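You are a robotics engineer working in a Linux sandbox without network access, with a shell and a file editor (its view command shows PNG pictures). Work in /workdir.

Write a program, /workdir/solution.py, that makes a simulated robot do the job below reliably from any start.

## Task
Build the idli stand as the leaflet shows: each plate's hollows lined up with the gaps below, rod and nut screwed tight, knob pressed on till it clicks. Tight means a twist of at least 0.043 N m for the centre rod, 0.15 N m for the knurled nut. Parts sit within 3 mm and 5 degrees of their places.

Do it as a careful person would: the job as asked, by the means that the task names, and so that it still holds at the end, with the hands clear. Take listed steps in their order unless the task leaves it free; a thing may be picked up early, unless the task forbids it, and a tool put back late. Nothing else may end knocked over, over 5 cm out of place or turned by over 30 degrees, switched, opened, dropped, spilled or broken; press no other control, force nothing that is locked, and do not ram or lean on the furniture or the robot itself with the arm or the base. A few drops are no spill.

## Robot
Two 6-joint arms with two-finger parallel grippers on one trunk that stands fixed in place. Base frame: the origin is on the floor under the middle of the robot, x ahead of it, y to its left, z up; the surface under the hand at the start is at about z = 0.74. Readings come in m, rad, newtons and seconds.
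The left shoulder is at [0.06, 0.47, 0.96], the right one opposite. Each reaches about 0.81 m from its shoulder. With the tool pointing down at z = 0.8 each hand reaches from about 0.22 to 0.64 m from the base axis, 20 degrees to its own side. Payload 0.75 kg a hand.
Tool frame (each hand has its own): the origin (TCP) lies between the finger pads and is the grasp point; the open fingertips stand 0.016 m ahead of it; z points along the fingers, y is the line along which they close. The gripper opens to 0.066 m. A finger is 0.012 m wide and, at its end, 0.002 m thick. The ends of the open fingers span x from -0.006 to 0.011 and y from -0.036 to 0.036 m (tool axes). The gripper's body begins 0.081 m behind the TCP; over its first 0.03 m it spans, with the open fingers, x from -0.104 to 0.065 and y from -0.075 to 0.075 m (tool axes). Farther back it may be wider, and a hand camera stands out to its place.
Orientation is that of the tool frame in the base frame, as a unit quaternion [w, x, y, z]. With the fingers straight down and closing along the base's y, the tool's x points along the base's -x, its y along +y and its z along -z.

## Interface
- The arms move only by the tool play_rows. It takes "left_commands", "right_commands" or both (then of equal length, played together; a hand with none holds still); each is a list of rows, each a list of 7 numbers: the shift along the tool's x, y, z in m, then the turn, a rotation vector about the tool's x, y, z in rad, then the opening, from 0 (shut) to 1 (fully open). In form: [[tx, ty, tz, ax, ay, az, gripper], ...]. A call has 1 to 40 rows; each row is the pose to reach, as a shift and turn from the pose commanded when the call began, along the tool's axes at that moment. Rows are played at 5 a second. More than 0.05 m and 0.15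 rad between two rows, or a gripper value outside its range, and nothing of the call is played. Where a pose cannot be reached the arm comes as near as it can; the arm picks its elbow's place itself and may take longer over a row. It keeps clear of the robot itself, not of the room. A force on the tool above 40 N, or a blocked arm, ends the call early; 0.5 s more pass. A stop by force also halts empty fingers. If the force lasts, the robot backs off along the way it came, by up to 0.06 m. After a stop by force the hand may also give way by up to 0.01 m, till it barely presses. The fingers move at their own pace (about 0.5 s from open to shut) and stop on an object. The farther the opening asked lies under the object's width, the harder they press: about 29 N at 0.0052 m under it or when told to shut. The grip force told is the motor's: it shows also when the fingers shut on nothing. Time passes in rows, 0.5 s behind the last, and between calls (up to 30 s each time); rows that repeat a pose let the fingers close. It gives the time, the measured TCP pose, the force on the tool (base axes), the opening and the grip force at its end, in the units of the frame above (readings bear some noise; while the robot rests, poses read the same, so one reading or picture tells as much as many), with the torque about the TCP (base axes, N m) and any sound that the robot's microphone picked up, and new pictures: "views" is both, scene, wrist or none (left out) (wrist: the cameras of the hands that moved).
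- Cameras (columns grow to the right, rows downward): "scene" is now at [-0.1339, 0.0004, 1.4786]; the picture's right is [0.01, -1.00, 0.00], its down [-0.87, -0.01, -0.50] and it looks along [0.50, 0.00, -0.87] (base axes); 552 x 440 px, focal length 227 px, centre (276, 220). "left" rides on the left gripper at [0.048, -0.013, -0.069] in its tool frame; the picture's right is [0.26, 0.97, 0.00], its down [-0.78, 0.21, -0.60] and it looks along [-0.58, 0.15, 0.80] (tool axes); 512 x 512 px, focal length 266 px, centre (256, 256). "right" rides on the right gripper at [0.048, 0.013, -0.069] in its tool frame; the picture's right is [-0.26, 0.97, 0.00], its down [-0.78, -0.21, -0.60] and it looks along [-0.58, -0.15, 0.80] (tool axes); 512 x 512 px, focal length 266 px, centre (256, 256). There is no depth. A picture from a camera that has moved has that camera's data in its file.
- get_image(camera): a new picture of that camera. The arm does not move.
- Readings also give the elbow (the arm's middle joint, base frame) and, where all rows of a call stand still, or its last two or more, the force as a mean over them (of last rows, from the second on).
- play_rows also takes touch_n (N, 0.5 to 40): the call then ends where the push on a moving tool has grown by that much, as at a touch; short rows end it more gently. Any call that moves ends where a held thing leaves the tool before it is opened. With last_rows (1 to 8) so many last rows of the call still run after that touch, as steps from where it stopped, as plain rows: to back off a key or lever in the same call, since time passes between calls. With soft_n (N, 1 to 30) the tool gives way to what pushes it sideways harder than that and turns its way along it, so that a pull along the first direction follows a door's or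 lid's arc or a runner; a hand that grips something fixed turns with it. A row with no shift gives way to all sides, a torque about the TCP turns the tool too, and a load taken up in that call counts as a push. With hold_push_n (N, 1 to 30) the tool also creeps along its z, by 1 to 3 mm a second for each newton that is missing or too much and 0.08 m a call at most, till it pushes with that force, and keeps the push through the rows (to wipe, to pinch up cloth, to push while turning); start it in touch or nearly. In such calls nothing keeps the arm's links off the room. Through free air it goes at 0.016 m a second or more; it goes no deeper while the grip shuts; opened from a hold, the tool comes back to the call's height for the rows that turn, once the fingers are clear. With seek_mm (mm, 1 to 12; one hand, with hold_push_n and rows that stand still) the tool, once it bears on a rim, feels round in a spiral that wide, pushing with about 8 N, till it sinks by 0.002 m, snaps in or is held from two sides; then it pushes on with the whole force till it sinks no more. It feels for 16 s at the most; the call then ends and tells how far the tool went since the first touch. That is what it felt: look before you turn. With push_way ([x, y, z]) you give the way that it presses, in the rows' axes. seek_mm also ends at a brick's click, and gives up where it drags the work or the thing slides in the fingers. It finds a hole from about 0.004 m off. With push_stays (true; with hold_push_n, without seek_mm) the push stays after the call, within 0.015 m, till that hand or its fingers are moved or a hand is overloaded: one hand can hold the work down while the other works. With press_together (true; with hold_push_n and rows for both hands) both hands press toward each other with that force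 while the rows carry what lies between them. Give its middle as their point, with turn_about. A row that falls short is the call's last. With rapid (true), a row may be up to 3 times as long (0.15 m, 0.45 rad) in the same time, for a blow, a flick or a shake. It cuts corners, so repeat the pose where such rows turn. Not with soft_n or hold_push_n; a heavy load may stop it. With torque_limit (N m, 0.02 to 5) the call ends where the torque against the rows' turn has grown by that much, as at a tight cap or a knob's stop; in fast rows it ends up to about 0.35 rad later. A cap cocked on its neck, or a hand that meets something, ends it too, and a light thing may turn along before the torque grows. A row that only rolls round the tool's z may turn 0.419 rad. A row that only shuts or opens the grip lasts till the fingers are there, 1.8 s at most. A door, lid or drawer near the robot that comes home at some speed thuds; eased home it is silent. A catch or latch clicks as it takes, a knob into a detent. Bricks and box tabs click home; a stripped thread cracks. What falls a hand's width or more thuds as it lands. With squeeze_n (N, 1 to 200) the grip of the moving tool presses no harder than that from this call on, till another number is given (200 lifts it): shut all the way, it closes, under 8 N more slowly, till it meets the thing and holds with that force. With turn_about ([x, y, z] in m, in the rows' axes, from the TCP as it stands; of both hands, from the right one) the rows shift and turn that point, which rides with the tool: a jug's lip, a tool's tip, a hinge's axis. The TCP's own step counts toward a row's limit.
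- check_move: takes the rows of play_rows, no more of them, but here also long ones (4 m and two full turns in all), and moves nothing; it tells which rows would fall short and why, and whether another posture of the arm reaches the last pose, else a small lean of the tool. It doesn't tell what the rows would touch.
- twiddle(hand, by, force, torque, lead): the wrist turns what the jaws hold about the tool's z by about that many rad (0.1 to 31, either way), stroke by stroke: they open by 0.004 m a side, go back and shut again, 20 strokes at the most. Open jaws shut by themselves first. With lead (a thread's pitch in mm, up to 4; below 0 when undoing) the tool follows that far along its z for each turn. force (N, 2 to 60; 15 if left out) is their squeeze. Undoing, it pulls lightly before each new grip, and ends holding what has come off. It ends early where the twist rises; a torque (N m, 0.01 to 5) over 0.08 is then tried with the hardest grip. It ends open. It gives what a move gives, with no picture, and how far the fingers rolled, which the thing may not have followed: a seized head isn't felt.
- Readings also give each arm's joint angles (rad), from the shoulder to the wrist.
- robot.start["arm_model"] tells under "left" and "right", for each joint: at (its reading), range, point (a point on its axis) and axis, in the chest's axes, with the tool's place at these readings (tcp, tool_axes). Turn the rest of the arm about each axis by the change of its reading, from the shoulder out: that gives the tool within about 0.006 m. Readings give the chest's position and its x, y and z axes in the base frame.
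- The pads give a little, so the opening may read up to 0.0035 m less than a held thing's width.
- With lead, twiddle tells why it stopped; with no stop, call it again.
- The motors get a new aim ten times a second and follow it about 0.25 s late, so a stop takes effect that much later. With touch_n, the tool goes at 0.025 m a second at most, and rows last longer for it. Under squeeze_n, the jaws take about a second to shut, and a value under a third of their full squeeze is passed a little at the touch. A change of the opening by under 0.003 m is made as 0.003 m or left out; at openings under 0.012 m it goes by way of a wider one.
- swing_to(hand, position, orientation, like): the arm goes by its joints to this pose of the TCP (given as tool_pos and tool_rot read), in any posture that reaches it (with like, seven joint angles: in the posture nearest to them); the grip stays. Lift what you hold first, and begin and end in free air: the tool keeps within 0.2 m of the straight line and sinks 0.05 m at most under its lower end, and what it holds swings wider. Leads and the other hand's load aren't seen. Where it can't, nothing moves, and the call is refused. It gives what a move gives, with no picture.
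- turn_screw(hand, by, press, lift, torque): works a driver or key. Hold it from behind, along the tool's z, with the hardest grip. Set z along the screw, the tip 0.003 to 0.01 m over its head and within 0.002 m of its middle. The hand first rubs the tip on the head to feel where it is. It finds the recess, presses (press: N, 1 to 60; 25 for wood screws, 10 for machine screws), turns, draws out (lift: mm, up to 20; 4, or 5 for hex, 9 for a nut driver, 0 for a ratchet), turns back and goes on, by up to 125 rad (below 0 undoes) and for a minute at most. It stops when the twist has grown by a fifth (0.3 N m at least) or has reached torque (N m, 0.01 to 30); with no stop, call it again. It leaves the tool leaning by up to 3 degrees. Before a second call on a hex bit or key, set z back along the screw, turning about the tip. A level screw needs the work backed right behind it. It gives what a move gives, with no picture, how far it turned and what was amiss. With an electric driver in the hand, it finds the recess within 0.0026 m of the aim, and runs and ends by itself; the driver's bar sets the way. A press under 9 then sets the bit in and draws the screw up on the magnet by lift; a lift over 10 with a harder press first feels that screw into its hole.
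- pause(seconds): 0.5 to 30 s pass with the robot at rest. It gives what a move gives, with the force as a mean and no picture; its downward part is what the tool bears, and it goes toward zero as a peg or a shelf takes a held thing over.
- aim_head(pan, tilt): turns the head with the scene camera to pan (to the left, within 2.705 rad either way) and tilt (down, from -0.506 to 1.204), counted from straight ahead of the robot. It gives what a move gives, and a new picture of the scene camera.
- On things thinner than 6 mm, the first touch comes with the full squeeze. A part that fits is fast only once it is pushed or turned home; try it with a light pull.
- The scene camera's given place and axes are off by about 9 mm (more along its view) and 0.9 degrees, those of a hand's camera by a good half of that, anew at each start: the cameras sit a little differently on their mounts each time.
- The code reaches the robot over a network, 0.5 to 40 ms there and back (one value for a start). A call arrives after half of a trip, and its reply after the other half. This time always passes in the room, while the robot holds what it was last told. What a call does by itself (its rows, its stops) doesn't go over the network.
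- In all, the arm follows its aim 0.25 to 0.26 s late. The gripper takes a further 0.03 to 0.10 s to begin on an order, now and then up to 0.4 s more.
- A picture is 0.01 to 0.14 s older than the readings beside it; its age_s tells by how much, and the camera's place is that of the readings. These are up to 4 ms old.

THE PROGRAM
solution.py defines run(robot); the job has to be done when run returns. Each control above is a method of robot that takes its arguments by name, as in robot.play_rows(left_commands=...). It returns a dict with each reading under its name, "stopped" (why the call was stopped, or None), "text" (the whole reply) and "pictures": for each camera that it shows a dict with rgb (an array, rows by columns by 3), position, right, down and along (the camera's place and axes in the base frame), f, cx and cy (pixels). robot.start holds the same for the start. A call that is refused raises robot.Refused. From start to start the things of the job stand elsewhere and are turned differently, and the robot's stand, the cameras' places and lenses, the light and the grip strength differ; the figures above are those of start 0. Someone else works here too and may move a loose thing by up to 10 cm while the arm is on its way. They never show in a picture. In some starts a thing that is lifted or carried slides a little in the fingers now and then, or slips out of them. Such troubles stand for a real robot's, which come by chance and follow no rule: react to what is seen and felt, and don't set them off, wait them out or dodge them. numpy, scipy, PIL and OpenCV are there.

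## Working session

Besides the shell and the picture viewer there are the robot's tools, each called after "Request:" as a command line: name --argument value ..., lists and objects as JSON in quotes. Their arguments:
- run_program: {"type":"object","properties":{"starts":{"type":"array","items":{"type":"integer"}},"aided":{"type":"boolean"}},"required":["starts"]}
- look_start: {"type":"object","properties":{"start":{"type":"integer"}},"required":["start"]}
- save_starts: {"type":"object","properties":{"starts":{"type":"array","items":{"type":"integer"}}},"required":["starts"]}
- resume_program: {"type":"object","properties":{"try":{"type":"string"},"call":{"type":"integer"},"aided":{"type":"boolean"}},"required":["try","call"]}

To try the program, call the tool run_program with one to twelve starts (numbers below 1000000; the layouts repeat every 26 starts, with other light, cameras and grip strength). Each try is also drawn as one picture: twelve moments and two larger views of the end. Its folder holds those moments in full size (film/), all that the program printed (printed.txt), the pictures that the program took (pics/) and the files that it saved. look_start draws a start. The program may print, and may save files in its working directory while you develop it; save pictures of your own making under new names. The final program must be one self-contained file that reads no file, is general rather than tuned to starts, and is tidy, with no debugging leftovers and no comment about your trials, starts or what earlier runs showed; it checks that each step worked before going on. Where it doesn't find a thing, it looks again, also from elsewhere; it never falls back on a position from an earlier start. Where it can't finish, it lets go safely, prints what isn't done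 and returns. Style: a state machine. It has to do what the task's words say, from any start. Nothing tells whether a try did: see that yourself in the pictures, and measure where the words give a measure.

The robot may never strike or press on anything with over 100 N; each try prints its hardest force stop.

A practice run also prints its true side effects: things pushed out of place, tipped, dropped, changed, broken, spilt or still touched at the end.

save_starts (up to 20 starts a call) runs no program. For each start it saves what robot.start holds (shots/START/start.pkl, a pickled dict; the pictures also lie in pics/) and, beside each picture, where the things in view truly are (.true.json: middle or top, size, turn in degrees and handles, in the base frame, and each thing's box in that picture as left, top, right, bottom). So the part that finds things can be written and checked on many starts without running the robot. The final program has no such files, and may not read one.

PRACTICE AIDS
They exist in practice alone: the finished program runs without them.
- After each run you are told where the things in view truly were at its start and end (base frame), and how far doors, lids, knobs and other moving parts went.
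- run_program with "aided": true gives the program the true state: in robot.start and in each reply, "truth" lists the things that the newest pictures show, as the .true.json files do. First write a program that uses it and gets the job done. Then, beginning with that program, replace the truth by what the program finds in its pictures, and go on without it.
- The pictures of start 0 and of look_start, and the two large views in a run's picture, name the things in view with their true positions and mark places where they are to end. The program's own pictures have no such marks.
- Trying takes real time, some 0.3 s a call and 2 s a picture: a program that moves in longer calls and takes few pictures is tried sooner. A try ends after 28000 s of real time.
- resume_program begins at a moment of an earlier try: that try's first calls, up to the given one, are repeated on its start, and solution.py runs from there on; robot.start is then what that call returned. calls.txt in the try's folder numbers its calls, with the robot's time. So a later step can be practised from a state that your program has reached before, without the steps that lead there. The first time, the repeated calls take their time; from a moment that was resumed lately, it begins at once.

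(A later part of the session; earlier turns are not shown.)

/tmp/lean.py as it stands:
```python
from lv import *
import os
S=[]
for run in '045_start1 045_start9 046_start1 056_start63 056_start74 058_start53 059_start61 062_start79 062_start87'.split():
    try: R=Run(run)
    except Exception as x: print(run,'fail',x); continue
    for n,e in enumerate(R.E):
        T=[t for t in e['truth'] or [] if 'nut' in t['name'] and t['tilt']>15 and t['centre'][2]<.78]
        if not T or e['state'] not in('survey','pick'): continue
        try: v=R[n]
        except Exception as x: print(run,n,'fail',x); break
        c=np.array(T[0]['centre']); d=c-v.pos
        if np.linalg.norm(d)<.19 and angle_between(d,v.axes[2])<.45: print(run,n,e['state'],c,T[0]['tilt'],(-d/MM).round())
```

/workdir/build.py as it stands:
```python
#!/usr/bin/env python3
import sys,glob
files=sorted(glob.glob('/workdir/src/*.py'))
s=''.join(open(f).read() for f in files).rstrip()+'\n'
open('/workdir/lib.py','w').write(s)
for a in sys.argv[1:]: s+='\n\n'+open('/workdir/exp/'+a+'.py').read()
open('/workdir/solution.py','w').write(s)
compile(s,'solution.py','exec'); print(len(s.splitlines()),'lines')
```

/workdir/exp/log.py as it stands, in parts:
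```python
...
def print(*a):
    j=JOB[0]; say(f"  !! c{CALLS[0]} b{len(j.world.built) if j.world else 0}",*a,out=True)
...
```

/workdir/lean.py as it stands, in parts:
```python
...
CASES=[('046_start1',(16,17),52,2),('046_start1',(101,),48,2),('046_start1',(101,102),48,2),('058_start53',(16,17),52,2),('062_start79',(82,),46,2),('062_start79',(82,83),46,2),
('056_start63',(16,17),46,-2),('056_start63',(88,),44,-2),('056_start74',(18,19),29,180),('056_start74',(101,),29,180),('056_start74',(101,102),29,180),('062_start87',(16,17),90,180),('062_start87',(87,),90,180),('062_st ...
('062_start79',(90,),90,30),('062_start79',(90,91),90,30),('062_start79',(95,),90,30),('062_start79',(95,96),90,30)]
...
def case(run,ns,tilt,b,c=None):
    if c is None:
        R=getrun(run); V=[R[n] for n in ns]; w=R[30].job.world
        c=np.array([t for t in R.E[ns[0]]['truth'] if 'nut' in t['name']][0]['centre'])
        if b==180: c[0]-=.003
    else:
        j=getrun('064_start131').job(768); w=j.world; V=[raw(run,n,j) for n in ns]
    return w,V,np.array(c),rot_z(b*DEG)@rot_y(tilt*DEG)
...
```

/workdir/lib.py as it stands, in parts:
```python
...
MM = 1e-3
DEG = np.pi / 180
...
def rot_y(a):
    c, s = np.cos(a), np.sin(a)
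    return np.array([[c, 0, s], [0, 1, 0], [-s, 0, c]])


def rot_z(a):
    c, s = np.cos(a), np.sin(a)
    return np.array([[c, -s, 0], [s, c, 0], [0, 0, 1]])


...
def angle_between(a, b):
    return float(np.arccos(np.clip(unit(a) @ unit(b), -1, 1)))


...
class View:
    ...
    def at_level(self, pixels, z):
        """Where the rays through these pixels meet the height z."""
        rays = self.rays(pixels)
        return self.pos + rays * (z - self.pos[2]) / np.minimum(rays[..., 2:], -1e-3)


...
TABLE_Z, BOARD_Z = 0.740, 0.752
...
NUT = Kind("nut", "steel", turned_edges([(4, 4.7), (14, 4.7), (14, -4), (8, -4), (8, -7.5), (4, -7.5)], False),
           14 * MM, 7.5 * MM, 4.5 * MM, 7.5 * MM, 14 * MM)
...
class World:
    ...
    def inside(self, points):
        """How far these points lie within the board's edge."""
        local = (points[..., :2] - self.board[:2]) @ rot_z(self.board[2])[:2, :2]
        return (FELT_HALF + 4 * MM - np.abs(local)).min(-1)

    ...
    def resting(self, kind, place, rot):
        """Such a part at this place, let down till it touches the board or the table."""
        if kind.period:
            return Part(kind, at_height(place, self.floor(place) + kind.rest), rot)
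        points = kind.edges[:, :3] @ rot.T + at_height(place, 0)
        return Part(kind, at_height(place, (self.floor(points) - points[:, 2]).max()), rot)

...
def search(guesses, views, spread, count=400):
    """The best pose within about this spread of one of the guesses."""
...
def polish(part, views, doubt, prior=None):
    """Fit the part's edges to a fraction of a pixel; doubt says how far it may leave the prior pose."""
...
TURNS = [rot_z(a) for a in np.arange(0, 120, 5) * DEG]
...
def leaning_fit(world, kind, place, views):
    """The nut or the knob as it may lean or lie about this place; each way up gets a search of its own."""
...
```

```bash
cd /workdir && cat src/37_fit.py src/38_find.py && cat lean.py
```

```text
# ---------------------------------------------------- fitting parts to views

RANDOM = np.random.default_rng(0)
LEAST_MATCH = 0.1                            # a part that matches less is not there


def ramp(value, zero, one):
    return np.clip((value - zero) / (one - zero), 0, 1)


def layers(view, finish):
    """Three maps of a picture: how much it looks like this finish, its brightness, and where it is unhidden."""
    if finish not in view.maps:
        colours = cv2.GaussianBlur(view.colours(), (0, 0), 0.7) / FELT_COLOUR[1]
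        red, green, blue = np.moveaxis(colours, 2, 0)
        most = colours.max(2)
        grey = ramp((most - colours.min(2)) / (most + 0.1), 0.27, 0.12)
        likeness = {"steel": lambda: np.maximum(grey * ramp(most, 0.55, 1.0), view.rgb.min(2) > 240),
                    "dull steel": lambda: np.maximum(grey * ramp(most, 0.25, 0.45), view.rgb.min(2) > 240),
                    "black": lambda: np.maximum(grey * ramp(most, 2.0, 1.4), ramp(most, 0.55, 0.35)),
                    "brass": lambda: ramp((blue + 0.05) / (green + 0.05), 0.66, 0.52),
                    "wood": lambda: ramp((red - green) / (red + green + 0.1), -0.08, 0.08)
                    * ramp((blue + 0.05) / (green + 0.05), 0.5, 0.62) * (1 - grey)}[finish]()
        clear = np.zeros(most.shape)
        clear[2:-2, 2:-2] = ~view.hidden[2:-2, 2:-2]
        view.maps[finish] = np.dstack([likeness, colours.mean(2), clear]).astype(np.float32)
    return view.maps[finish]


def outline(kind, view, positions, rots):
    """A part's edges in a picture, for many poses: pixels, normals, visible lengths and steps in likeness.

    Bare steel shows its own colour only where it mirrors what is above it.
    """
    edges = kind.edges
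    points, first, second = edges[:, :3], edges[:, 3:6], edges[:, 6:9]
    crease, hole = edges[:, 10] > 0, edges[:, 11] > 0
    eye = np.einsum("pji,pj->pi", rots, view.pos - positions)
    sight = unit(eye[:, None] - points)
    facing = [(sight * normal).sum(2) for normal in (first, second)]
    seen = [facing[0] > 0.03, (facing[1] > 0.03) & ~hole]
    shows = np.where(crease, seen[0] | seen[1], seen[0] ^ seen[1])
    slim = np.where(hole, facing[0], np.where(seen[0] & seen[1], np.minimum(*facing), 1))
    if kind in (NUT, KNOB):
        reach = -points[:, 2] / np.where(np.abs(sight[..., 2]) > 1e-6, sight[..., 2], 1e-6)
        shows &= (reach < 0) | (flat(points + sight * reach[..., None]) > kind.radius - 0.5 * MM)
    if "steel" in kind.finish:
        up = view.up @ rots
        rise = np.einsum("pni,pi->pn", sight, up)
        seen = [s * ramp(2 * f * (up @ n.T) - rise, -0.1, 0.2) for s, f, n in zip(seen, facing, (first, second))]
    across = np.cross(unit(np.cross(first, second)), sight)
    to_camera = view.axes @ rots
    local = (points - eye[:, None]) @ to_camera.transpose(0, 2, 1)
    level = local[..., :2] / np.maximum(local[..., 2:], 1e-3)
    turned = across @ to_camera.transpose(0, 2, 1)
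    normals = unit(turned[..., :2] - level * turned[..., 2:])
    lengths = shows * ramp(slim, 0.1, 0.3) * edges[:, 9] * np.linalg.norm(across, axis=2)
    pixels = view.centre + view.f * level
    if view.board is not None:
        lengths *= 1 - (positions[:, 2:] + rots[:, 2] @ points.T < BOARD_Z - 1 * MM) * sample(view.board, pixels)
    return pixels, normals, lengths, seen[0] * 1.0 - seen[1]


def scores(kind, views, positions, rots, reach):
    """For many poses, the length of edge that the pictures bear out, and the most that they could."""
    gained, possible = np.zeros(len(positions)), np.zeros(len(positions))
    for view, first in itertools.product(views, range(0, len(positions), 150)):
        batch = slice(first, first + 150)
        pixels, normals, lengths, steps = outline(kind, view, positions[batch], rots[batch])
        gap = normals * max(1.2, reach * view.f / np.linalg.norm(positions[0] - view.pos))
        inner, outer = (sample(layers(view, kind.finish), pixels + sign * gap) for sign in (-1, 1))
        lengths = lengths * inner[..., 2] * outer[..., 2]
        contrast = np.abs(inner[..., 1] - outer[..., 1]) / (inner[..., 1] + outer[..., 1] + 0.2)
        worth = steps * (inner[..., 0] - outer[..., 0]) - view.toll * np.abs(steps)
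        worth += 0.6 * contrast / (contrast + 0.1) - 0.2
        gained[batch] += (lengths * worth).sum(1)
        possible[batch] += (lengths * (0.75 * np.abs(steps) + 0.3)).sum(1)
    return gained, possible


def moved(positions, rots, changes):
    """Poses after shifts, tips about the base's x and y, and turns about their own axes."""
    tips, turns = (Rotation.from_rotvec(changes[:, 3:] * which).as_matrix() for which in ([1, 1, 0], [0, 0, 1]))
    return positions + changes[:, :3], tips @ rots @ turns


def search(guesses, views, spread, count=400):
    """The best pose within about this spread of one of the guesses."""
    kind, spread = guesses[0].kind, np.asarray(spread, float)
    positions, rots = np.array([g.pos for g in guesses]), np.array([g.rot for g in guesses])
    picks = np.arange(count) % len(guesses)
    changes = RANDOM.uniform(-1, 1, (count, 6)) * spread * (np.arange(count) >= len(guesses))[:, None]
    step = np.minimum(spread / 2, [2.5 * MM] * 3 + [0.2, 0.2, 0.06])
    for reach, keep in zip(np.array([2.2, 1.8, 1.5, 1.2, 1.0, 0.8, 0.6, 0.5]) * MM, (24, 16, 12, 10, 8, 6, 4, 1)):
        positions, rots = moved(positions[picks], rots[picks], changes)
        best = np.argsort(-scores(kind, views, positions, rots, reach)[0])[:keep]
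        picks = np.tile(best, 120 // keep)
        changes = RANDOM.normal(size=(len(picks), 6)) * step * (reach / (2.2 * MM)) ** 1.3
        changes[:keep] = 0
    return rated(Part(kind, positions[best[0]], rots[best[0]]), views)


def rated(part, views):
    """The part, with how well the pictures show it in this pose."""
    gained, _ = scores(part.kind, views, part.pos[None], part.rot[None], 0.6 * MM)
    roughly, possible = scores(part.kind, views, part.pos[None], part.rot[None], 1 * MM)
    part.score, part.match = gained[0], roughly[0] / max(possible[0], 40.0)
    return part


def polish(part, views, doubt, prior=None):
    """Fit the part's edges to a fraction of a pixel; doubt says how far it may leave the prior pose."""
    kind, prior, doubt = part.kind, prior or part, np.maximum(doubt, 1e-6)
    tip = np.cross(prior.axis, part.axis)
    change = np.r_[part.pos - prior.pos, tip[:2], vector_of((rot_of(tip) @ prior.rot).T @ part.rot)[2]]
    change = change * (doubt > 1e-6)
    nudges = np.vstack([np.zeros(6), np.eye(6) * 1e-5])
    for reach in (2.0, 1.5, 1.0):
        rows, misses, weights = [], [], []
        for view in views:
            pixels, normals, lengths, steps = outline(kind, view, *moved(prior.pos, prior.rot, change + nudges))
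            image = layers(view, kind.finish)
            inner, outer = (sample(image, pixels[0] + sign * 2 * normals[0]) for sign in (-1, 1))
            way = normals[0] * np.where(outer[:, 1] > inner[:, 1], 1, -1)[:, None]
            offsets, slopes = rising_edges(image[..., 1].copy(), pixels[0], way, reach)
            strength = np.clip(slopes / (inner[:, 1] + outer[:, 1] + 0.2) / 0.05, 0, 1)
            rows.append(((pixels[1:] - pixels[0]) * way).sum(2).T / 1e-5)
            misses.append(offsets)
            weights.append(np.minimum(lengths[0], 1) * inner[:, 2] * outer[:, 2] * strength ** 2
                           * (0.3 + 0.7 * np.abs(steps[0])))
        rows, misses, weights, step = np.vstack(rows), np.concatenate(misses), np.concatenate(weights), np.zeros(6)
        for _ in range(4):
            weighted = rows.T * weights / (1 + ((misses - rows @ step) / (0.4 * reach)) ** 2)
            step = np.linalg.solve(weighted @ rows + np.diag(doubt ** -2), weighted @ misses - change / doubt ** 2)
        change = change + step
    positions, rots = moved(prior.pos, prior.rot, change[None])
    return rated(Part(kind, positions[0], rots[0]), views)


# ------------------------------------------------------------ finding parts

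CELL = 2 * MM
LYING = [rot_z(a) @ rot_y(tilt) for tilt in np.arange(30, 151, 30) * DEG for a in np.arange(12) * 30 * DEG]
ROLLING = [rot_z(a) @ rot_y(np.pi / 2) for a in np.arange(0, 180, 5) * DEG]
UPSIDE_DOWN = rot_y(np.pi)
TURNS = [rot_z(a) for a in np.arange(0, 120, 5) * DEG]
GREY = (WASHER, NUT, KNOB)                   # these take a close look to tell apart


class Map:
    """The table from above, put together from pictures."""
    CORNER = np.array([-0.23, -0.54])

    def __init__(self, world, views):
        self.world, self.layers, self.axes = world, {}, rot_z(world.board[2])[:2, :2]
        level = (np.moveaxis(np.mgrid[:280, :540], 0, 2) * CELL + self.CORNER) @ self.axes.T + world.board[:2]
        self.points = np.dstack([level, world.floor(level) + 12 * MM]).astype(np.float32)
        self.sources = [(view, view.project(self.points).astype(np.float32),
                         np.float32((view.pos[2] - BOARD_Z) / ((view.pos - self.points) ** 2).sum(2))) for view in views]

    def likeness(self, finish):
        if finish not in self.layers:
            total, weights = 0.0, 1e-3
            for view, pixels, weight in self.sources:
                seen = sample(layers(view, finish), pixels)
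                view.maps.clear()
                total, weights = total + weight * seen[..., 2] * seen[..., 0], weights + weight * seen[..., 2]
            self.layers[finish] = (total / weights).astype(np.float32)
        return self.layers[finish]

    def uncovered(self, columns, margin=3 * MM):
        free = np.ones(self.points.shape[:2], np.uint8)
        cells = ((columns[:, :2] - self.world.board[:2]) @ self.axes - self.CORNER) / CELL
        for (row, column), radius in zip(cells, (columns[:, 2] + margin) / CELL):
            cv2.circle(free, (round(column), round(row)), round(radius), 0, -1)
        return free > 0

    def spots(self, likeness, within, circles, count, least, turns=(0.0,)):
        """Up to count places, each with a turn, where this footprint of circles stands out."""
        grid = np.moveaxis(np.mgrid[-42:43, -42:43], 0, 2) * CELL
        ratings = []
        for turn in turns:
            centres = circles[:, :2] @ rot_z(turn - self.world.board[2])[:2, :2].T
            distance = (flat(grid[:, :, None] - centres) - circles[:, 2]).min(2)
            inside, around = distance < -2 * MM, np.abs(distance - 5 * MM) < 2.5 * MM
            ratings.append(cv2.filter2D(likeness.astype(np.float32), -1, inside / inside.sum() - around / around.sum()))
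        rating, found = np.max(ratings, axis=0) * within, []
        while len(found) < count and rating.max() > least:
            cell = np.unravel_index(rating.argmax(), rating.shape)
            found.append((self.points[cell].astype(float), turns[np.argmax([r[cell] for r in ratings])]))
            rating[flat(self.points - self.points[cell]) < 1.3 * (flat(circles) + circles[:, 2]).max() + 3 * MM] = 0
        return found

    def sightings(self, kind, count):
        """What looks like a part of this kind and is not a known thing."""
        world, ahead = self.world, self.points[..., 0]
        finishes = ("steel", "black") if kind in GREY else (kind.finish,)
        likeness = np.max([self.likeness(finish) for finish in finishes], axis=0)
        likeness = likeness * self.uncovered(world.columns(), 4 * MM) * (ahead > world.front - 0.02 * (kind is SLEEVE))
        within = world.inside(self.points) > 0.02 if kind is SOCKET else ahead < world.board[0] + 0.24
        circles = np.array([[0, 0, kind.extent + 2 * MM]]) if kind is not FOOT else Part(kind, UP).columns()
        turns = np.arange(0, 120, 8) * DEG if kind is FOOT else (0.0,)
        found = self.spots(likeness, within, circles, count, 0.3 if kind.period else 0.15, turns)
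        return [world.resting(kind, place, rot_z(turn)) for place, turn in found]

    def bars(self):
        """The poses in which the rod may lie, going by the long streaks of steel."""
        likeness = self.likeness("steel") * self.uncovered(self.world.columns(), 4 * MM)
        within = np.abs(self.points[..., 0] - self.world.board[0]) < 0.24
        streak = np.array([[x, 0, 6 * MM] for x in np.arange(-0.04, 0.041, 0.004)])
        return [self.world.resting(ROD, place + way * heading(turn), rot_z(turn) @ rot_y(np.sign(way) * 92 * DEG))
                for place, turn in self.spots(likeness, within, streak, 4, 0.08, np.arange(0, 180, 4) * DEG)
                for way in np.arange(-0.1175, 0.12, 0.005)]

    def table_front(self):
        """The x at which the wood begins."""
        wooden = np.median(self.likeness("wood"), axis=1) > 0.5
        return self.points[wooden.argmax(), :, 0].mean() + 2 * MM

    def leaflet(self):
        """Columns along the front of the tall, pale thing behind the board."""
        pale = (self.likeness("steel") > 0.5) & self.uncovered(self.world.columns(), 8 * MM)
        behind = self.points[..., 0] > self.world.board[0] + FELT_HALF[0]
        pale = ndimage.binary_opening(pale & behind, np.ones((12, 20)))
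        fronts = [self.points[strip.argmax(), 8 * k] for k, strip in enumerate(pale.T[::8]) if strip.any()]
        return np.array([[x + 0.02, y, 0.02, LEAFLET_TOP] for x, y, _ in fronts]).reshape(-1, 4)

    def pegs(self):
        """Columns for the small wooden pegs on the felt."""
        free = (self.world.inside(self.points) > 15 * MM) & self.uncovered(self.world.columns(), 7 * MM)
        found = self.spots(self.likeness("wood"), free, np.array([[0, 0, 5 * MM]]), 12, 0.13)
        return np.array([[x, y, 4 * MM, PEG_TOP] for (x, y, _), _ in found]).reshape(-1, 4)


def hide(view, parts, margin=7 * MM):
    """Mark the pixels that these parts cover as hidden."""
    mask = view.hidden.astype(np.uint8)
    for part in parts:
        spheres = part.spheres()
        centres = part.pos + spheres[:, :3] @ part.rot.T
        depths = (centres - view.pos) @ view.axes[2]
        for pixel, depth, radius in zip(view.project(centres), depths, spheres[:, 3] + margin):
            if depth > 0.03:
                cv2.circle(mask, pixel.round().astype(int).tolist(), int(1.3 * view.f * radius / depth) + 2, 1, -1)
    view.hidden, view.maps = mask > 0, {}


def level_fit(part, view):
    """The foot or a plate as the picture shows it: level, at its known height, near its place and in any turn."""
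    view.toll = 0.0
    seen = search([Part(part.kind, part.pos, rot) for rot in TURNS], [view], [0.008, 0.008, 0, 0, 0, 0.05], 2000)
    return polish(seen, [view], [0.003, 0.003, 0.4 * MM, 0, 0, 0.1])


def rod_fit(guesses, views):
    """The rod as it lies on its side, about as one of the guesses does, or else higher up on something."""
    low = search(guesses, views, [0.005, 0.005, 0, 0.1, 0.1, 0], 4000)
    high = search([Part(ROD, low.pos + 15 * MM * UP, low.rot)], views, [0.008, 0.008, 0.007, 0.2, 0.2, 0], 1500)
    return polish(high if high.score > 1.2 * low.score + 3 else low, views, [0.003, 0.003, 0.4 * MM, 0.03, 0.03, 0])


def leaning_fit(world, kind, place, views):
    """The nut or the knob as it may lean or lie about this place; each way up gets a search of its own."""
    spots = place + np.vstack([np.zeros(3), ring(6) * 5 * MM, ring(12) * 10 * MM])
    ways = [[world.resting(kind, spot, rot) for spot in spots for rot in rots]
            for rots in (LYING[:24], LYING[24:36], LYING[36:] + [UPSIDE_DOWN] * 4)]
    fits = [search(guesses, views, [0.003, 0.003, 0.002, 0.25, 0.25, 0], 4000) for guesses in ways]
    return search([max(fits, key=lambda part: part.score)], views, [0.005, 0.005, 0.005, 0.08, 0.08, 0], 1500)


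def locate(world, kind, place, views, within=6 * MM):
    """The pose, among all that such a part can lie in about this place, that best explains the views.

    A pose that is less usual has to explain them clearly better.
    """
    for view in views:
        pixels = np.moveaxis(np.indices(view.hidden.shape)[::-1], 0, 2) + 0.5
        view.board = np.float32(world.inside(view.at_level(pixels, BOARD_Z)) > 0)

    def steady(guesses, count):
        found = search(guesses, views, [within, within, 0, 0, 0, turn / 2], count)
        found = polish(found, views, [0.003, 0.003, 0.4 * MM, 0, 0, turn])
        found.score = search([found], views, [0.001, 0.001, 0.004, 0, 0, 0], 100).score    # blur makes things look nearer
        return found

    def poses(rots):
        return [world.resting(kind, place, rot) for rot in rots]

    turn = 0.1 * (kind.period > 0)
    if kind.period:
        fits = [steady(poses(TURNS), 1500)]
        tipped = search(fits, views, [0.004, 0.004, 0.008, 0.22, 0.22, 0.2], 1500)
    else:
        guesses = poses(TURNS[:1]) + [Part(kind, at_height(place, PEG_TOP - 1 * MM))] * (kind is WASHER)
        rolling = [Part(kind, guesses[0].pos, rot) for rot in ROLLING]
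        fits = [steady(guesses, 300)] + ([steady(rolling, 3000)] if kind is SLEEVE else [])
        if kind in (NUT, KNOB):
            tipped = leaning_fit(world, kind, place, views)
        else:
            guesses = {SOCKET: guesses, WASHER: guesses * 4 + poses(LYING[:12])}.get(kind) or poses(LYING)
            tipped = search(guesses, views, [within, within, 0.003, 0.25, 0.25, 0], 4000)
    fits.append(polish(tipped, views, [0.003, 0.003, 0.002, 0.1, 0.1, turn]))
    return functools.reduce(lambda best, fit: fit if fit.score > 1.1 * best.score + 3 else best, fits)


# regression of locate on leaning nuts
from lv import *
CASES=[('046_start1',(16,17),52,2),('046_start1',(101,),48,2),('046_start1',(101,102),48,2),('058_start53',(16,17),52,2),('062_start79',(82,),46,2),('062_start79',(82,83),46,2),
('056_start63',(16,17),46,-2),('056_start63',(88,),44,-2),('056_start74',(18,19),29,180),('056_start74',(101,),29,180),('056_start74',(101,102),29,180),('062_start87',(16,17),90,180),('062_start87',(87,),90,180),('062_start87',(87,88),90,180),('045_start9',(93,94),90,180),
('062_start79',(90,),90,30),('062_start79',(90,91),90,30),('062_start79',(95,),90,30),('062_start79',(95,96),90,30)]
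CASES+=[('063_start131',ns,64,-15,(.6277,-.126,.752)) for ns in ((935,937),(939,),(939,941),(946,),(946,953))]+[('063_start131',ns,90,-22,(.4495,-.232,.766)) for ns in ((972,),(972,974))]+[('063_start131',ns,90,-22,(.4445,-.229,.766)) for ns in ((1023,),(1023,1025))]
RR={}
def getrun(run): return RR.get(run) or RR.setdefault(run,Run(run))
def case(run,ns,tilt,b,c=None):
    if c is None:
        R=getrun(run); V=[R[n] for n in ns]; w=R[30].job.world
        c=np.array([t for t in R.E[ns[0]]['truth'] if 'nut' in t['name']][0]['centre'])
        if b==180: c[0]-=.003
    else:
        j=getrun('064_start131').job(768); w=j.world; V=[raw(run,n,j) for n in ns]
    return w,V,np.array(c),rot_z(b*DEG)@rot_y(tilt*DEG)
def test(loc,N=8,off=.006,cases=None):
    rng=np.random.default_rng(1); tot=0; t0=time.time(); cases=cases or CASES
    for C in cases:
        w,V,c,rot=case(*C); out=[]
        for k in range(N):
            s=loc(w,NUT,c+np.r_[rng.uniform(-off,off,2),0],V); out.append((angle_between(s.axis,rot[:,2])/DEG,s.score))
        out=np.array(out); tot+=(out[:,0]>12).sum(); print(*C[:2],' '.join('%.0f/%.0f'%tuple(o) for o in out),flush=True)
    print('bad',tot,'of',N*len(cases),'%.1fs each'%((time.time()-t0)/N/len(cases)))
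```

```bash
cd /workdir && cat src/35_parts.py && cat lv.py
```

```text
# ------------------------------------------------------------------- parts

def ring(count):
    """Level unit vectors, evenly spread."""
    angles = (np.arange(count) + 0.5) * 2 * np.pi / count
    return np.c_[np.cos(angles), np.sin(angles), np.zeros(count)]


def edge_rows(points, first, second, length, crease=True, hole=False):
    """Edge points, each with the normals of the two faces that meet there and the length it stands for."""
    rows = np.zeros((len(points), 12))
    rows[:, :3], rows[:, 3:6], rows[:, 6:9], rows[:, 9:] = points * MM, first, second, (length, crease, hole)
    return rows


def turned_edges(profile, sides=True):
    """The edges of a turned part; its profile (radius, z in mm) runs from the hole's top round to its bottom."""
    profile = np.array(profile, float)
    normals = unit(np.diff(profile, axis=0)[:, ::-1] * [-1, 1])
    normals = np.vstack([[-1, 0], normals, [-1, 0]])
    rows = []
    for k, (r, z) in enumerate(profile):
        face, other = (normals[k], normals[k + 1]) if k else (normals[1], normals[0])
        last = k == len(profile) - 1
        if r > 0 and (k == 0 or last or face[0] * other[1] - face[1] * other[0] < 0):
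            out = ring(int(8 * np.sqrt(r)))
            rows.append(edge_rows(out * r + UP * z, out * face[0] + UP * face[1], out * other[0] + UP * other[1],
                                  2 * np.pi * r / len(out), hole=k == 0 or last))
        if sides and not last and other[0] > 0.9 and k:
            out, half = ring(20), rot_z(np.pi / 20)
            for t in (0.2, 0.5, 0.8):
                r1, z1 = profile[k] + t * (profile[k + 1] - profile[k])
                rows.append(edge_rows(out * r1 * 1.005 + UP * z1, out @ half, out @ half.T,
                                      (z - profile[k + 1, 1]) / 3, crease=False))
    return np.vstack(rows)


def thrice(rows):
    """The same edges at every third of a turn."""
    return np.vstack([np.c_[(rows[:, :9].reshape(-1, 3) @ rot_z(a).T).reshape(-1, 9), rows[:, 9:]]
                      for a in np.arange(3) * 120 * DEG])


def rim_edges(radius, z, count, hole=False, length=None):
    """The rim of a face that looks up."""
    out = ring(count)
    return edge_rows(out * radius + UP * z, UP, -out if hole else out, length or 2 * np.pi * radius / count, hole=hole)


def plate_edges():
    """The rim, the hub, the hollows and the steam holes between them."""
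    holes = np.vstack([[0, 0, 0], ring(6) * 8]) + [-52, 0, -4.7]
    dots = [edge_rows(centre + ring(4) * 1.4, UP, -ring(4), 2.5, hole=True) for centre in holes]
    hollow = edge_rows(ring(26) * 26.5 + [40.5, 0, -4.5], UP, unit(UP - 0.02 * ring(26)), 6.4)
    return np.vstack([rim_edges(4.2, 5.6, 12, hole=True), rim_edges(11, 5.6, 20),
                      rim_edges(74, -3.4, 54, length=3.5), thrice(np.vstack(dots + [hollow]))])


def foot_edges():
    """The top edges of the hub and the legs."""
    leg = [edge_rows(np.array([[x, side * 10, -7.3] for x in range(20, 67, 5)]), UP, [0, side, 0], 5.0)
           for side in (-1, 1)]
    leg.append(edge_rows(np.array([[68, y, -7.3] for y in (-7.5, -2.5, 2.5, 7.5)]), UP, [1, 0, 0], 5.0))
    return np.vstack([rim_edges(3.9, 6, 12, hole=True), rim_edges(12.2, 6, 24), thrice(np.vstack(leg))])


def rod_edges():
    """The shaft and the collar."""
    shaft = [turned_edges([(0, z), (4, z), (4, z - 38), (0, z - 38)]) for z in (22, -16, -54, -92)]
    collar = turned_edges([(0, -130), (9.5, -130), (9.5, -142), (0, -142)])
    return np.vstack([rows[rows[:, 10] == 0] for rows in shaft] + [collar])


@dataclass(frozen=True, eq=False)
class Kind:
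    """A sort of part. Its origin is the middle of the cylinder that the fingers hold."""
    name: str
    finish: str              # steel, dull steel, brass, black or wood
    edges: np.ndarray
    radius: float            # of that cylinder
    below: float             # from the origin down to the face that seats on the stand
    above: float             # from the origin up to the top
    rest: float              # height of the origin over what the part stands on
    extent: float            # radius of the whole part
    period: float = 0.0      # turn after which it looks the same; 0 if round
    two_ways: bool = False   # fits either way up


FOOT = Kind("foot", "steel", foot_edges(), 12 * MM, 22 * MM, 6 * MM, 22 * MM, 70 * MM, 120 * DEG)
PLATE = Kind("plate", "steel", plate_edges(), 11 * MM, 7 * MM, 6 * MM, 18 * MM, 73 * MM, 120 * DEG)
ROD = Kind("rod", "steel", rod_edges(), 4 * MM, 150 * MM, 35 * MM, 150 * MM, 10 * MM)
COLLAR = Kind("collar", "steel", ROD.edges, 9.5 * MM, 6 * MM, 6 * MM, 6 * MM, 10 * MM)
SOCKET = Kind("socket", "wood", turned_edges([(9.7, 9), (18.1, 9), (18.1, -9), (0, -9)]),
              18 * MM, 9 * MM, 9 * MM, 9 * MM, 18 * MM)
SLEEVE = Kind("sleeve", "brass", turned_edges([(4.2, 7.4), (7.9, 7.4), (7.9, -7.4), (4.2, -7.4)]),
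              8 * MM, 7.5 * MM, 7.5 * MM, 7.5 * MM, 8 * MM, two_ways=True)
WASHER = Kind("washer", "dull steel", turned_edges([(4.5, 1), (11, 1), (11, -1), (4.5, -1)], False),
              11 * MM, 1 * MM, 1 * MM, 1 * MM, 11 * MM, two_ways=True)
NUT = Kind("nut", "steel", turned_edges([(4, 4.7), (14, 4.7), (14, -4), (8, -4), (8, -7.5), (4, -7.5)], False),
           14 * MM, 7.5 * MM, 4.5 * MM, 7.5 * MM, 14 * MM)
KNOB = Kind("knob", "black", turned_edges([(0, 7), (12, 7), (15, 4), (15, -4.5), (8.6, -6.5), (8.6, -20.5), (3, -20.5)]),
            15 * MM, 20.5 * MM, 6.5 * MM, 20.5 * MM, 15 * MM)


class Part:
    """One thing and its pose; the frame's z is its axis, its x points to a leg or a hollow."""

    def __init__(self, kind, pos, rot=None):
        self.kind, self.pos, self.rot = kind, np.array(pos, float), np.eye(3) if rot is None else rot
        self.score = self.match = 0.0        # how well it showed when last seen: in mm of edge, and out of 1

    @property
    def axis(self):
        return self.rot[:, 2]

    @property
    def yaw(self):
        return bearing(self.rot[:, 0])

    @property
    def fallen(self):
        """Whether this is the rod, lying on its side."""
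        return self.kind is ROD and self.axis[2] < 0.9

    def spheres(self):
        """Spheres (x, y, z, radius) that fill the part, in its own frame."""
        if self.kind is PLATE:
            sheet = np.vstack([ring(24) * 0.063, ring(14) * 0.044, ring(8) * 0.024]) - 0.008 * UP
            return np.vstack([np.c_[sheet, [0.012] * 46], [0, 0, -0.004, 0.012]])
        if self.kind is FOOT:
            legs = [[*(r * heading(a * DEG)[:2]), -0.015, 0.012]
                    for r in (0.022, 0.035, 0.048, 0.06) for a in (0, 120, 240)]
            return np.array(legs + [[0, 0, -0.005, 0.013]])
        if self.kind is ROD:
            return np.array([[0, 0, z, 0.007] for z in np.linspace(-0.143, 0.03, 13)])
        return np.array([[0, 0, 0, self.kind.radius + 2 * MM]])

    def columns(self):
        """Upright cylinders (x, y, radius, top) that cover the part."""
        if self.kind is ROD and not self.fallen:
            return np.array([[*self.pos[:2], 0.006, self.pos[2] + ROD.above]])
        spheres = self.spheres()
        centres = self.pos + spheres[:, :3] @ self.rot.T
        rise = 0.3 if self.kind in (PLATE, FOOT) else 1.0
        tops = centres[:, 2] + spheres[:, 3] * np.r_[[rise] * (len(spheres) - 1), 0.9]
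        return np.c_[centres[:, :2], spheres[:, 3], tops]


LEAFLET_TOP, PEG_TOP = 1.03, 0.764


class World:
    """The board and what lies about on it."""

    def __init__(self, board):
        self.board = board
        self.loose = []                      # parts that lie about
        self.built = []                      # parts of the stand, from the foot up
        self.posts = np.zeros((0, 4))        # the leaflet, the pegs and the rod's socket, as columns
        self.front = 0.0                     # x of the table's front edge
        self.mishaps = []                    # poses of grasps that went wrong

    def inside(self, points):
        """How far these points lie within the board's edge."""
        local = (points[..., :2] - self.board[:2]) @ rot_z(self.board[2])[:2, :2]
        return (FELT_HALF + 4 * MM - np.abs(local)).min(-1)

    def outward(self, point):
        """The way out over the board's nearest edge."""
        ways = [heading(self.board[2] + a * DEG) for a in (0, 90, 180, 270)]
        return min(ways, key=lambda way: self.inside(point + way * MM))

    def floor(self, points):
        return np.where(self.inside(points) > 0, BOARD_Z, TABLE_Z)

    def resting(self, kind, place, rot):
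        """Such a part at this place, let down till it touches the board or the table."""
        if kind.period:
            return Part(kind, at_height(place, self.floor(place) + kind.rest), rot)
        points = kind.edges[:, :3] @ rot.T + at_height(place, 0)
        return Part(kind, at_height(place, (self.floor(points) - points[:, 2]).max()), rot)

    def widest(self):
        """The topmost wide part of the stand."""
        return [part for part in self.built if part.kind.period][-1]

    def columns(self, ignore=()):
        return np.vstack([self.posts] + [p.columns() for p in self.loose + self.built if p not in ignore])

    def misgiving(self, pos, rot):
        """How much a grasp is like those that went wrong."""
        return sum(max(2 - 2 * np.linalg.norm(vector_of(failed.T @ rot)), 0)
                   for place, failed in self.mishaps if np.linalg.norm(place - pos) < 0.03)

    def room(self, spheres, columns):
        """The least distance of these spheres from the table and the columns."""
        centres, radii = spheres[:, :3], spheres[:, 3]
        board = np.hypot(np.minimum(self.inside(centres) + 3 * MM, 0), np.maximum(centres[:, 2] - BOARD_Z, 0))
        floor = np.minimum(board, centres[:, 2] - TABLE_Z)
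        aside = np.maximum(flat(centres[:, None, :2] - columns[:, :2]) - columns[:, 2], 0)
        things = np.hypot(aside, np.maximum(centres[:, 2:] - columns[:, 3], 0)).min(1, initial=1.0)
        return float((np.minimum(floor, things) - radii).min())


exec(open('/workdir/dv.py').read())
import io,base64
_s=open('/workdir/exp/log.py').read(); G=globals()
exec(_s[_s.index('def thaw'):_s.index('def after')])
Job.unchecked=None; World.mishaps=[]
class Run:
    def __init__(s,run):
        s.R='/workdir/runs/'+run+'/'; s.D=pickle.load(open(s.R+'log.pkl','rb')); s.E=s.D['views']
        F=[f for f in sorted(glob.glob(s.R+'pics/*.png'),key=lambda f:int(f.split('/')[-1].split('_')[0])) if 'scene' not in f and '/000_' not in f]
        s.F=F[len(F)-len(s.E):]
    def job(s,call): return thaw(s.D['ckpt'][call][1],None)
    def __getitem__(s,n):
        e=s.E[n]; j=thaw(e['job'],None); a=j.arms[SIDES.index(e['side'])]; assert e['side'] in s.F[n]
        v=View(dict(rgb=cv2.imread(s.F[n])[...,::-1].copy(),f=e['f'],cx=256,cy=256),*a.camera_at(e['q']))
        v.arm,v.q,v.job,v.e,v.gap,v.tag=a,e['q'],j,e,e['gap'],str(n); v.hidden=finger_mask(v,e['gap']); v.tool=a.pose_at(v.q); return v
    def tour(s,first=0):
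        j=thaw(s.E[first+16]['job'],None); V=[s[n] for n in range(first,first+16)]
        for v in V: v.arm=j.arms[SIDES.index(v.arm.side)]; v.pos,v.axes=v.arm.camera_at(v.q); v.hidden=finger_mask(v)
        return V
def circ(p,r,z,n=24): return p.pos+(ring(n)*r*MM+UP*z*MM)@p.rot.T
import json
def raw(run,n,job,gap=.066):
    """a picture of a clean run, with the calibration of a harness job of the same start"""
    f=glob.glob('/workdir/runs/%s/pics/%03d_*.png'%(run,n))[0]; side='left' if 'left' in f else 'right'; d=json.load(open(f[:-3]+'json')); a=job.arms[SIDES.index(side)]
    rot=camera_axes(d).T@a.mount[1]; q=inverse(side,np.array(d['position'])-rot@a.mount[0],rot)
    v=View(dict(rgb=cv2.imread(f)[...,::-1].copy(),f=d['f'],cx=256,cy=256),*a.camera_at(q))
    v.arm,v.q,v.gap,v.tag=a,q,gap,str(n); v.hidden=finger_mask(v,gap); v.tool=a.pose_at(q); return v
```

```bash
cd /workdir && ./build.py >/dev/null && cat > /tmp/t.py <<'EOF'
from lean import *
ON_RIM=[rot_z(a) @ rot_y(np.pi / 2) for a in np.arange(0, 360, 5) * DEG]
def locate2(world, kind, place, views, within=6 * MM):
    for view in views:
        pixels = np.moveaxis(np.indices(view.hidden.shape)[::-1], 0, 2) + 0.5
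        view.board = np.float32(world.inside(view.at_level(pixels, BOARD_Z)) > 0)
    def steady(guesses, count):
        found = search(guesses, views, [within, within, 0, 0, 0, turn / 2], count)
        found = polish(found, views, [0.003, 0.003, 0.4 * MM, 0, 0, turn])
        found.score = search([found], views, [0.001, 0.001, 0.004, 0, 0, 0], 100).score    # blur makes things look nearer
        return found
    def poses(rots):
        return [world.resting(kind, place, rot) for rot in rots]
    turn=0
    fits=[steady(poses(TURNS[:1]),300), steady(poses(ON_RIM),6000)]
    tipped = leaning_fit(world, kind, place, views)
    fits.append(polish(tipped, views, [0.003, 0.003, 0.002, 0.1, 0.1, turn]))
    return fits
rng=np.random.default_rng(1)
for C in CASES[15:19]+CASES[-4:]+CASES[11:15]:
    w,V,c,rot=case(*C); print(*C[:2])
    for k in range(4):
        f=locate2(w,NUT,c+np.r_[rng.uniform(-.006,.006,2),0],V)
        print('   ',' '.join('%3.0f/%3.0f'%(angle_between(s.axis,rot[:,2])/DEG,s.score) for s in f),flush=True)
EOF
OMP_NUM_THREADS=1 python3 - < /tmp/t.py
```

```text
062_start79 (90,)
     90/-15   0/ 20 164/ 22
     90/-15   0/ 20 165/ 21
     90/-15   0/ 20   3/ 23
     90/-15   0/ 20   3/ 27
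062_start79 (90, 91)
     90/-38   0/ 35   4/ 37
     90/-43   0/ 35   2/ 38
     90/-44   0/ 35   3/ 36
     90/-44   0/ 35   3/ 35
062_start79 (95,)
     90/-13   0/ 22   2/ 30
     90/-14   0/ 22   3/ 28
     90/-14   0/ 22   2/ 25
     90/-13   0/ 22   3/ 30
062_start79 (95, 96)
     90/-32   0/ 52   0/ 53
     90/-32   0/ 52   0/ 51
     90/-45   0/ 53   0/ 50
     90/-43   0/ 53   0/ 50
063_start131 (972,)
     90/ -6   2/ 22 163/ 17
     90/ -5   2/ 22 160/ 13
     90/-16   2/ 22 163/ 14
     90/ -5   2/ 22 164/ 12
063_start131 (972, 974)
     90/-21   2/ 49 172/ 25
     90/-25   2/ 50 174/ 25
     90/-26   7/ 42 172/ 25
     90/-29   2/ 50 173/ 25
063_start131 (1023,)
     90/-16   2/ 33 161/ 17
     90/-10   2/ 33 158/ 16
     90/-16   2/ 33   8/ 19
     90/-10   2/ 33 163/ 14
063_start131 (1023, 1025)
     90/-11   2/ 48   4/ 40
     90/-11   2/ 48   5/ 23
     90/-11   2/ 48   2/ 46
     90/-11   2/ 48   3/ 30
062_start87 (16, 17)
     90/-39 175/ 21   1/ 46
     90/-24   0/ 45   1/ 46
     90/-39 170/ 10   0/ 43
     90/-18   0/ 45   1/ 34
062_start87 (87,)
     90/-20 145/  3   2/ 25
     90/-11   0/ 17   2/ 10
     90/-10   0/ 17   1/  9
     90/-20 155/  4   3/ 26
062_start87 (87, 88)
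     90/-46   0/ 52   1/ 47
     90/-40   0/ 52   0/ 44
     90/-40 175/ 23   1/ 45
     90/-40 175/ 23   2/ 48
045_start9 (93, 94)
     90/-20   5/ 51   2/ 56
     90/-33   0/ 51   2/ 76
     90/-35   5/ 51   2/ 55
     90/-20   5/ 50   3/ 75
```

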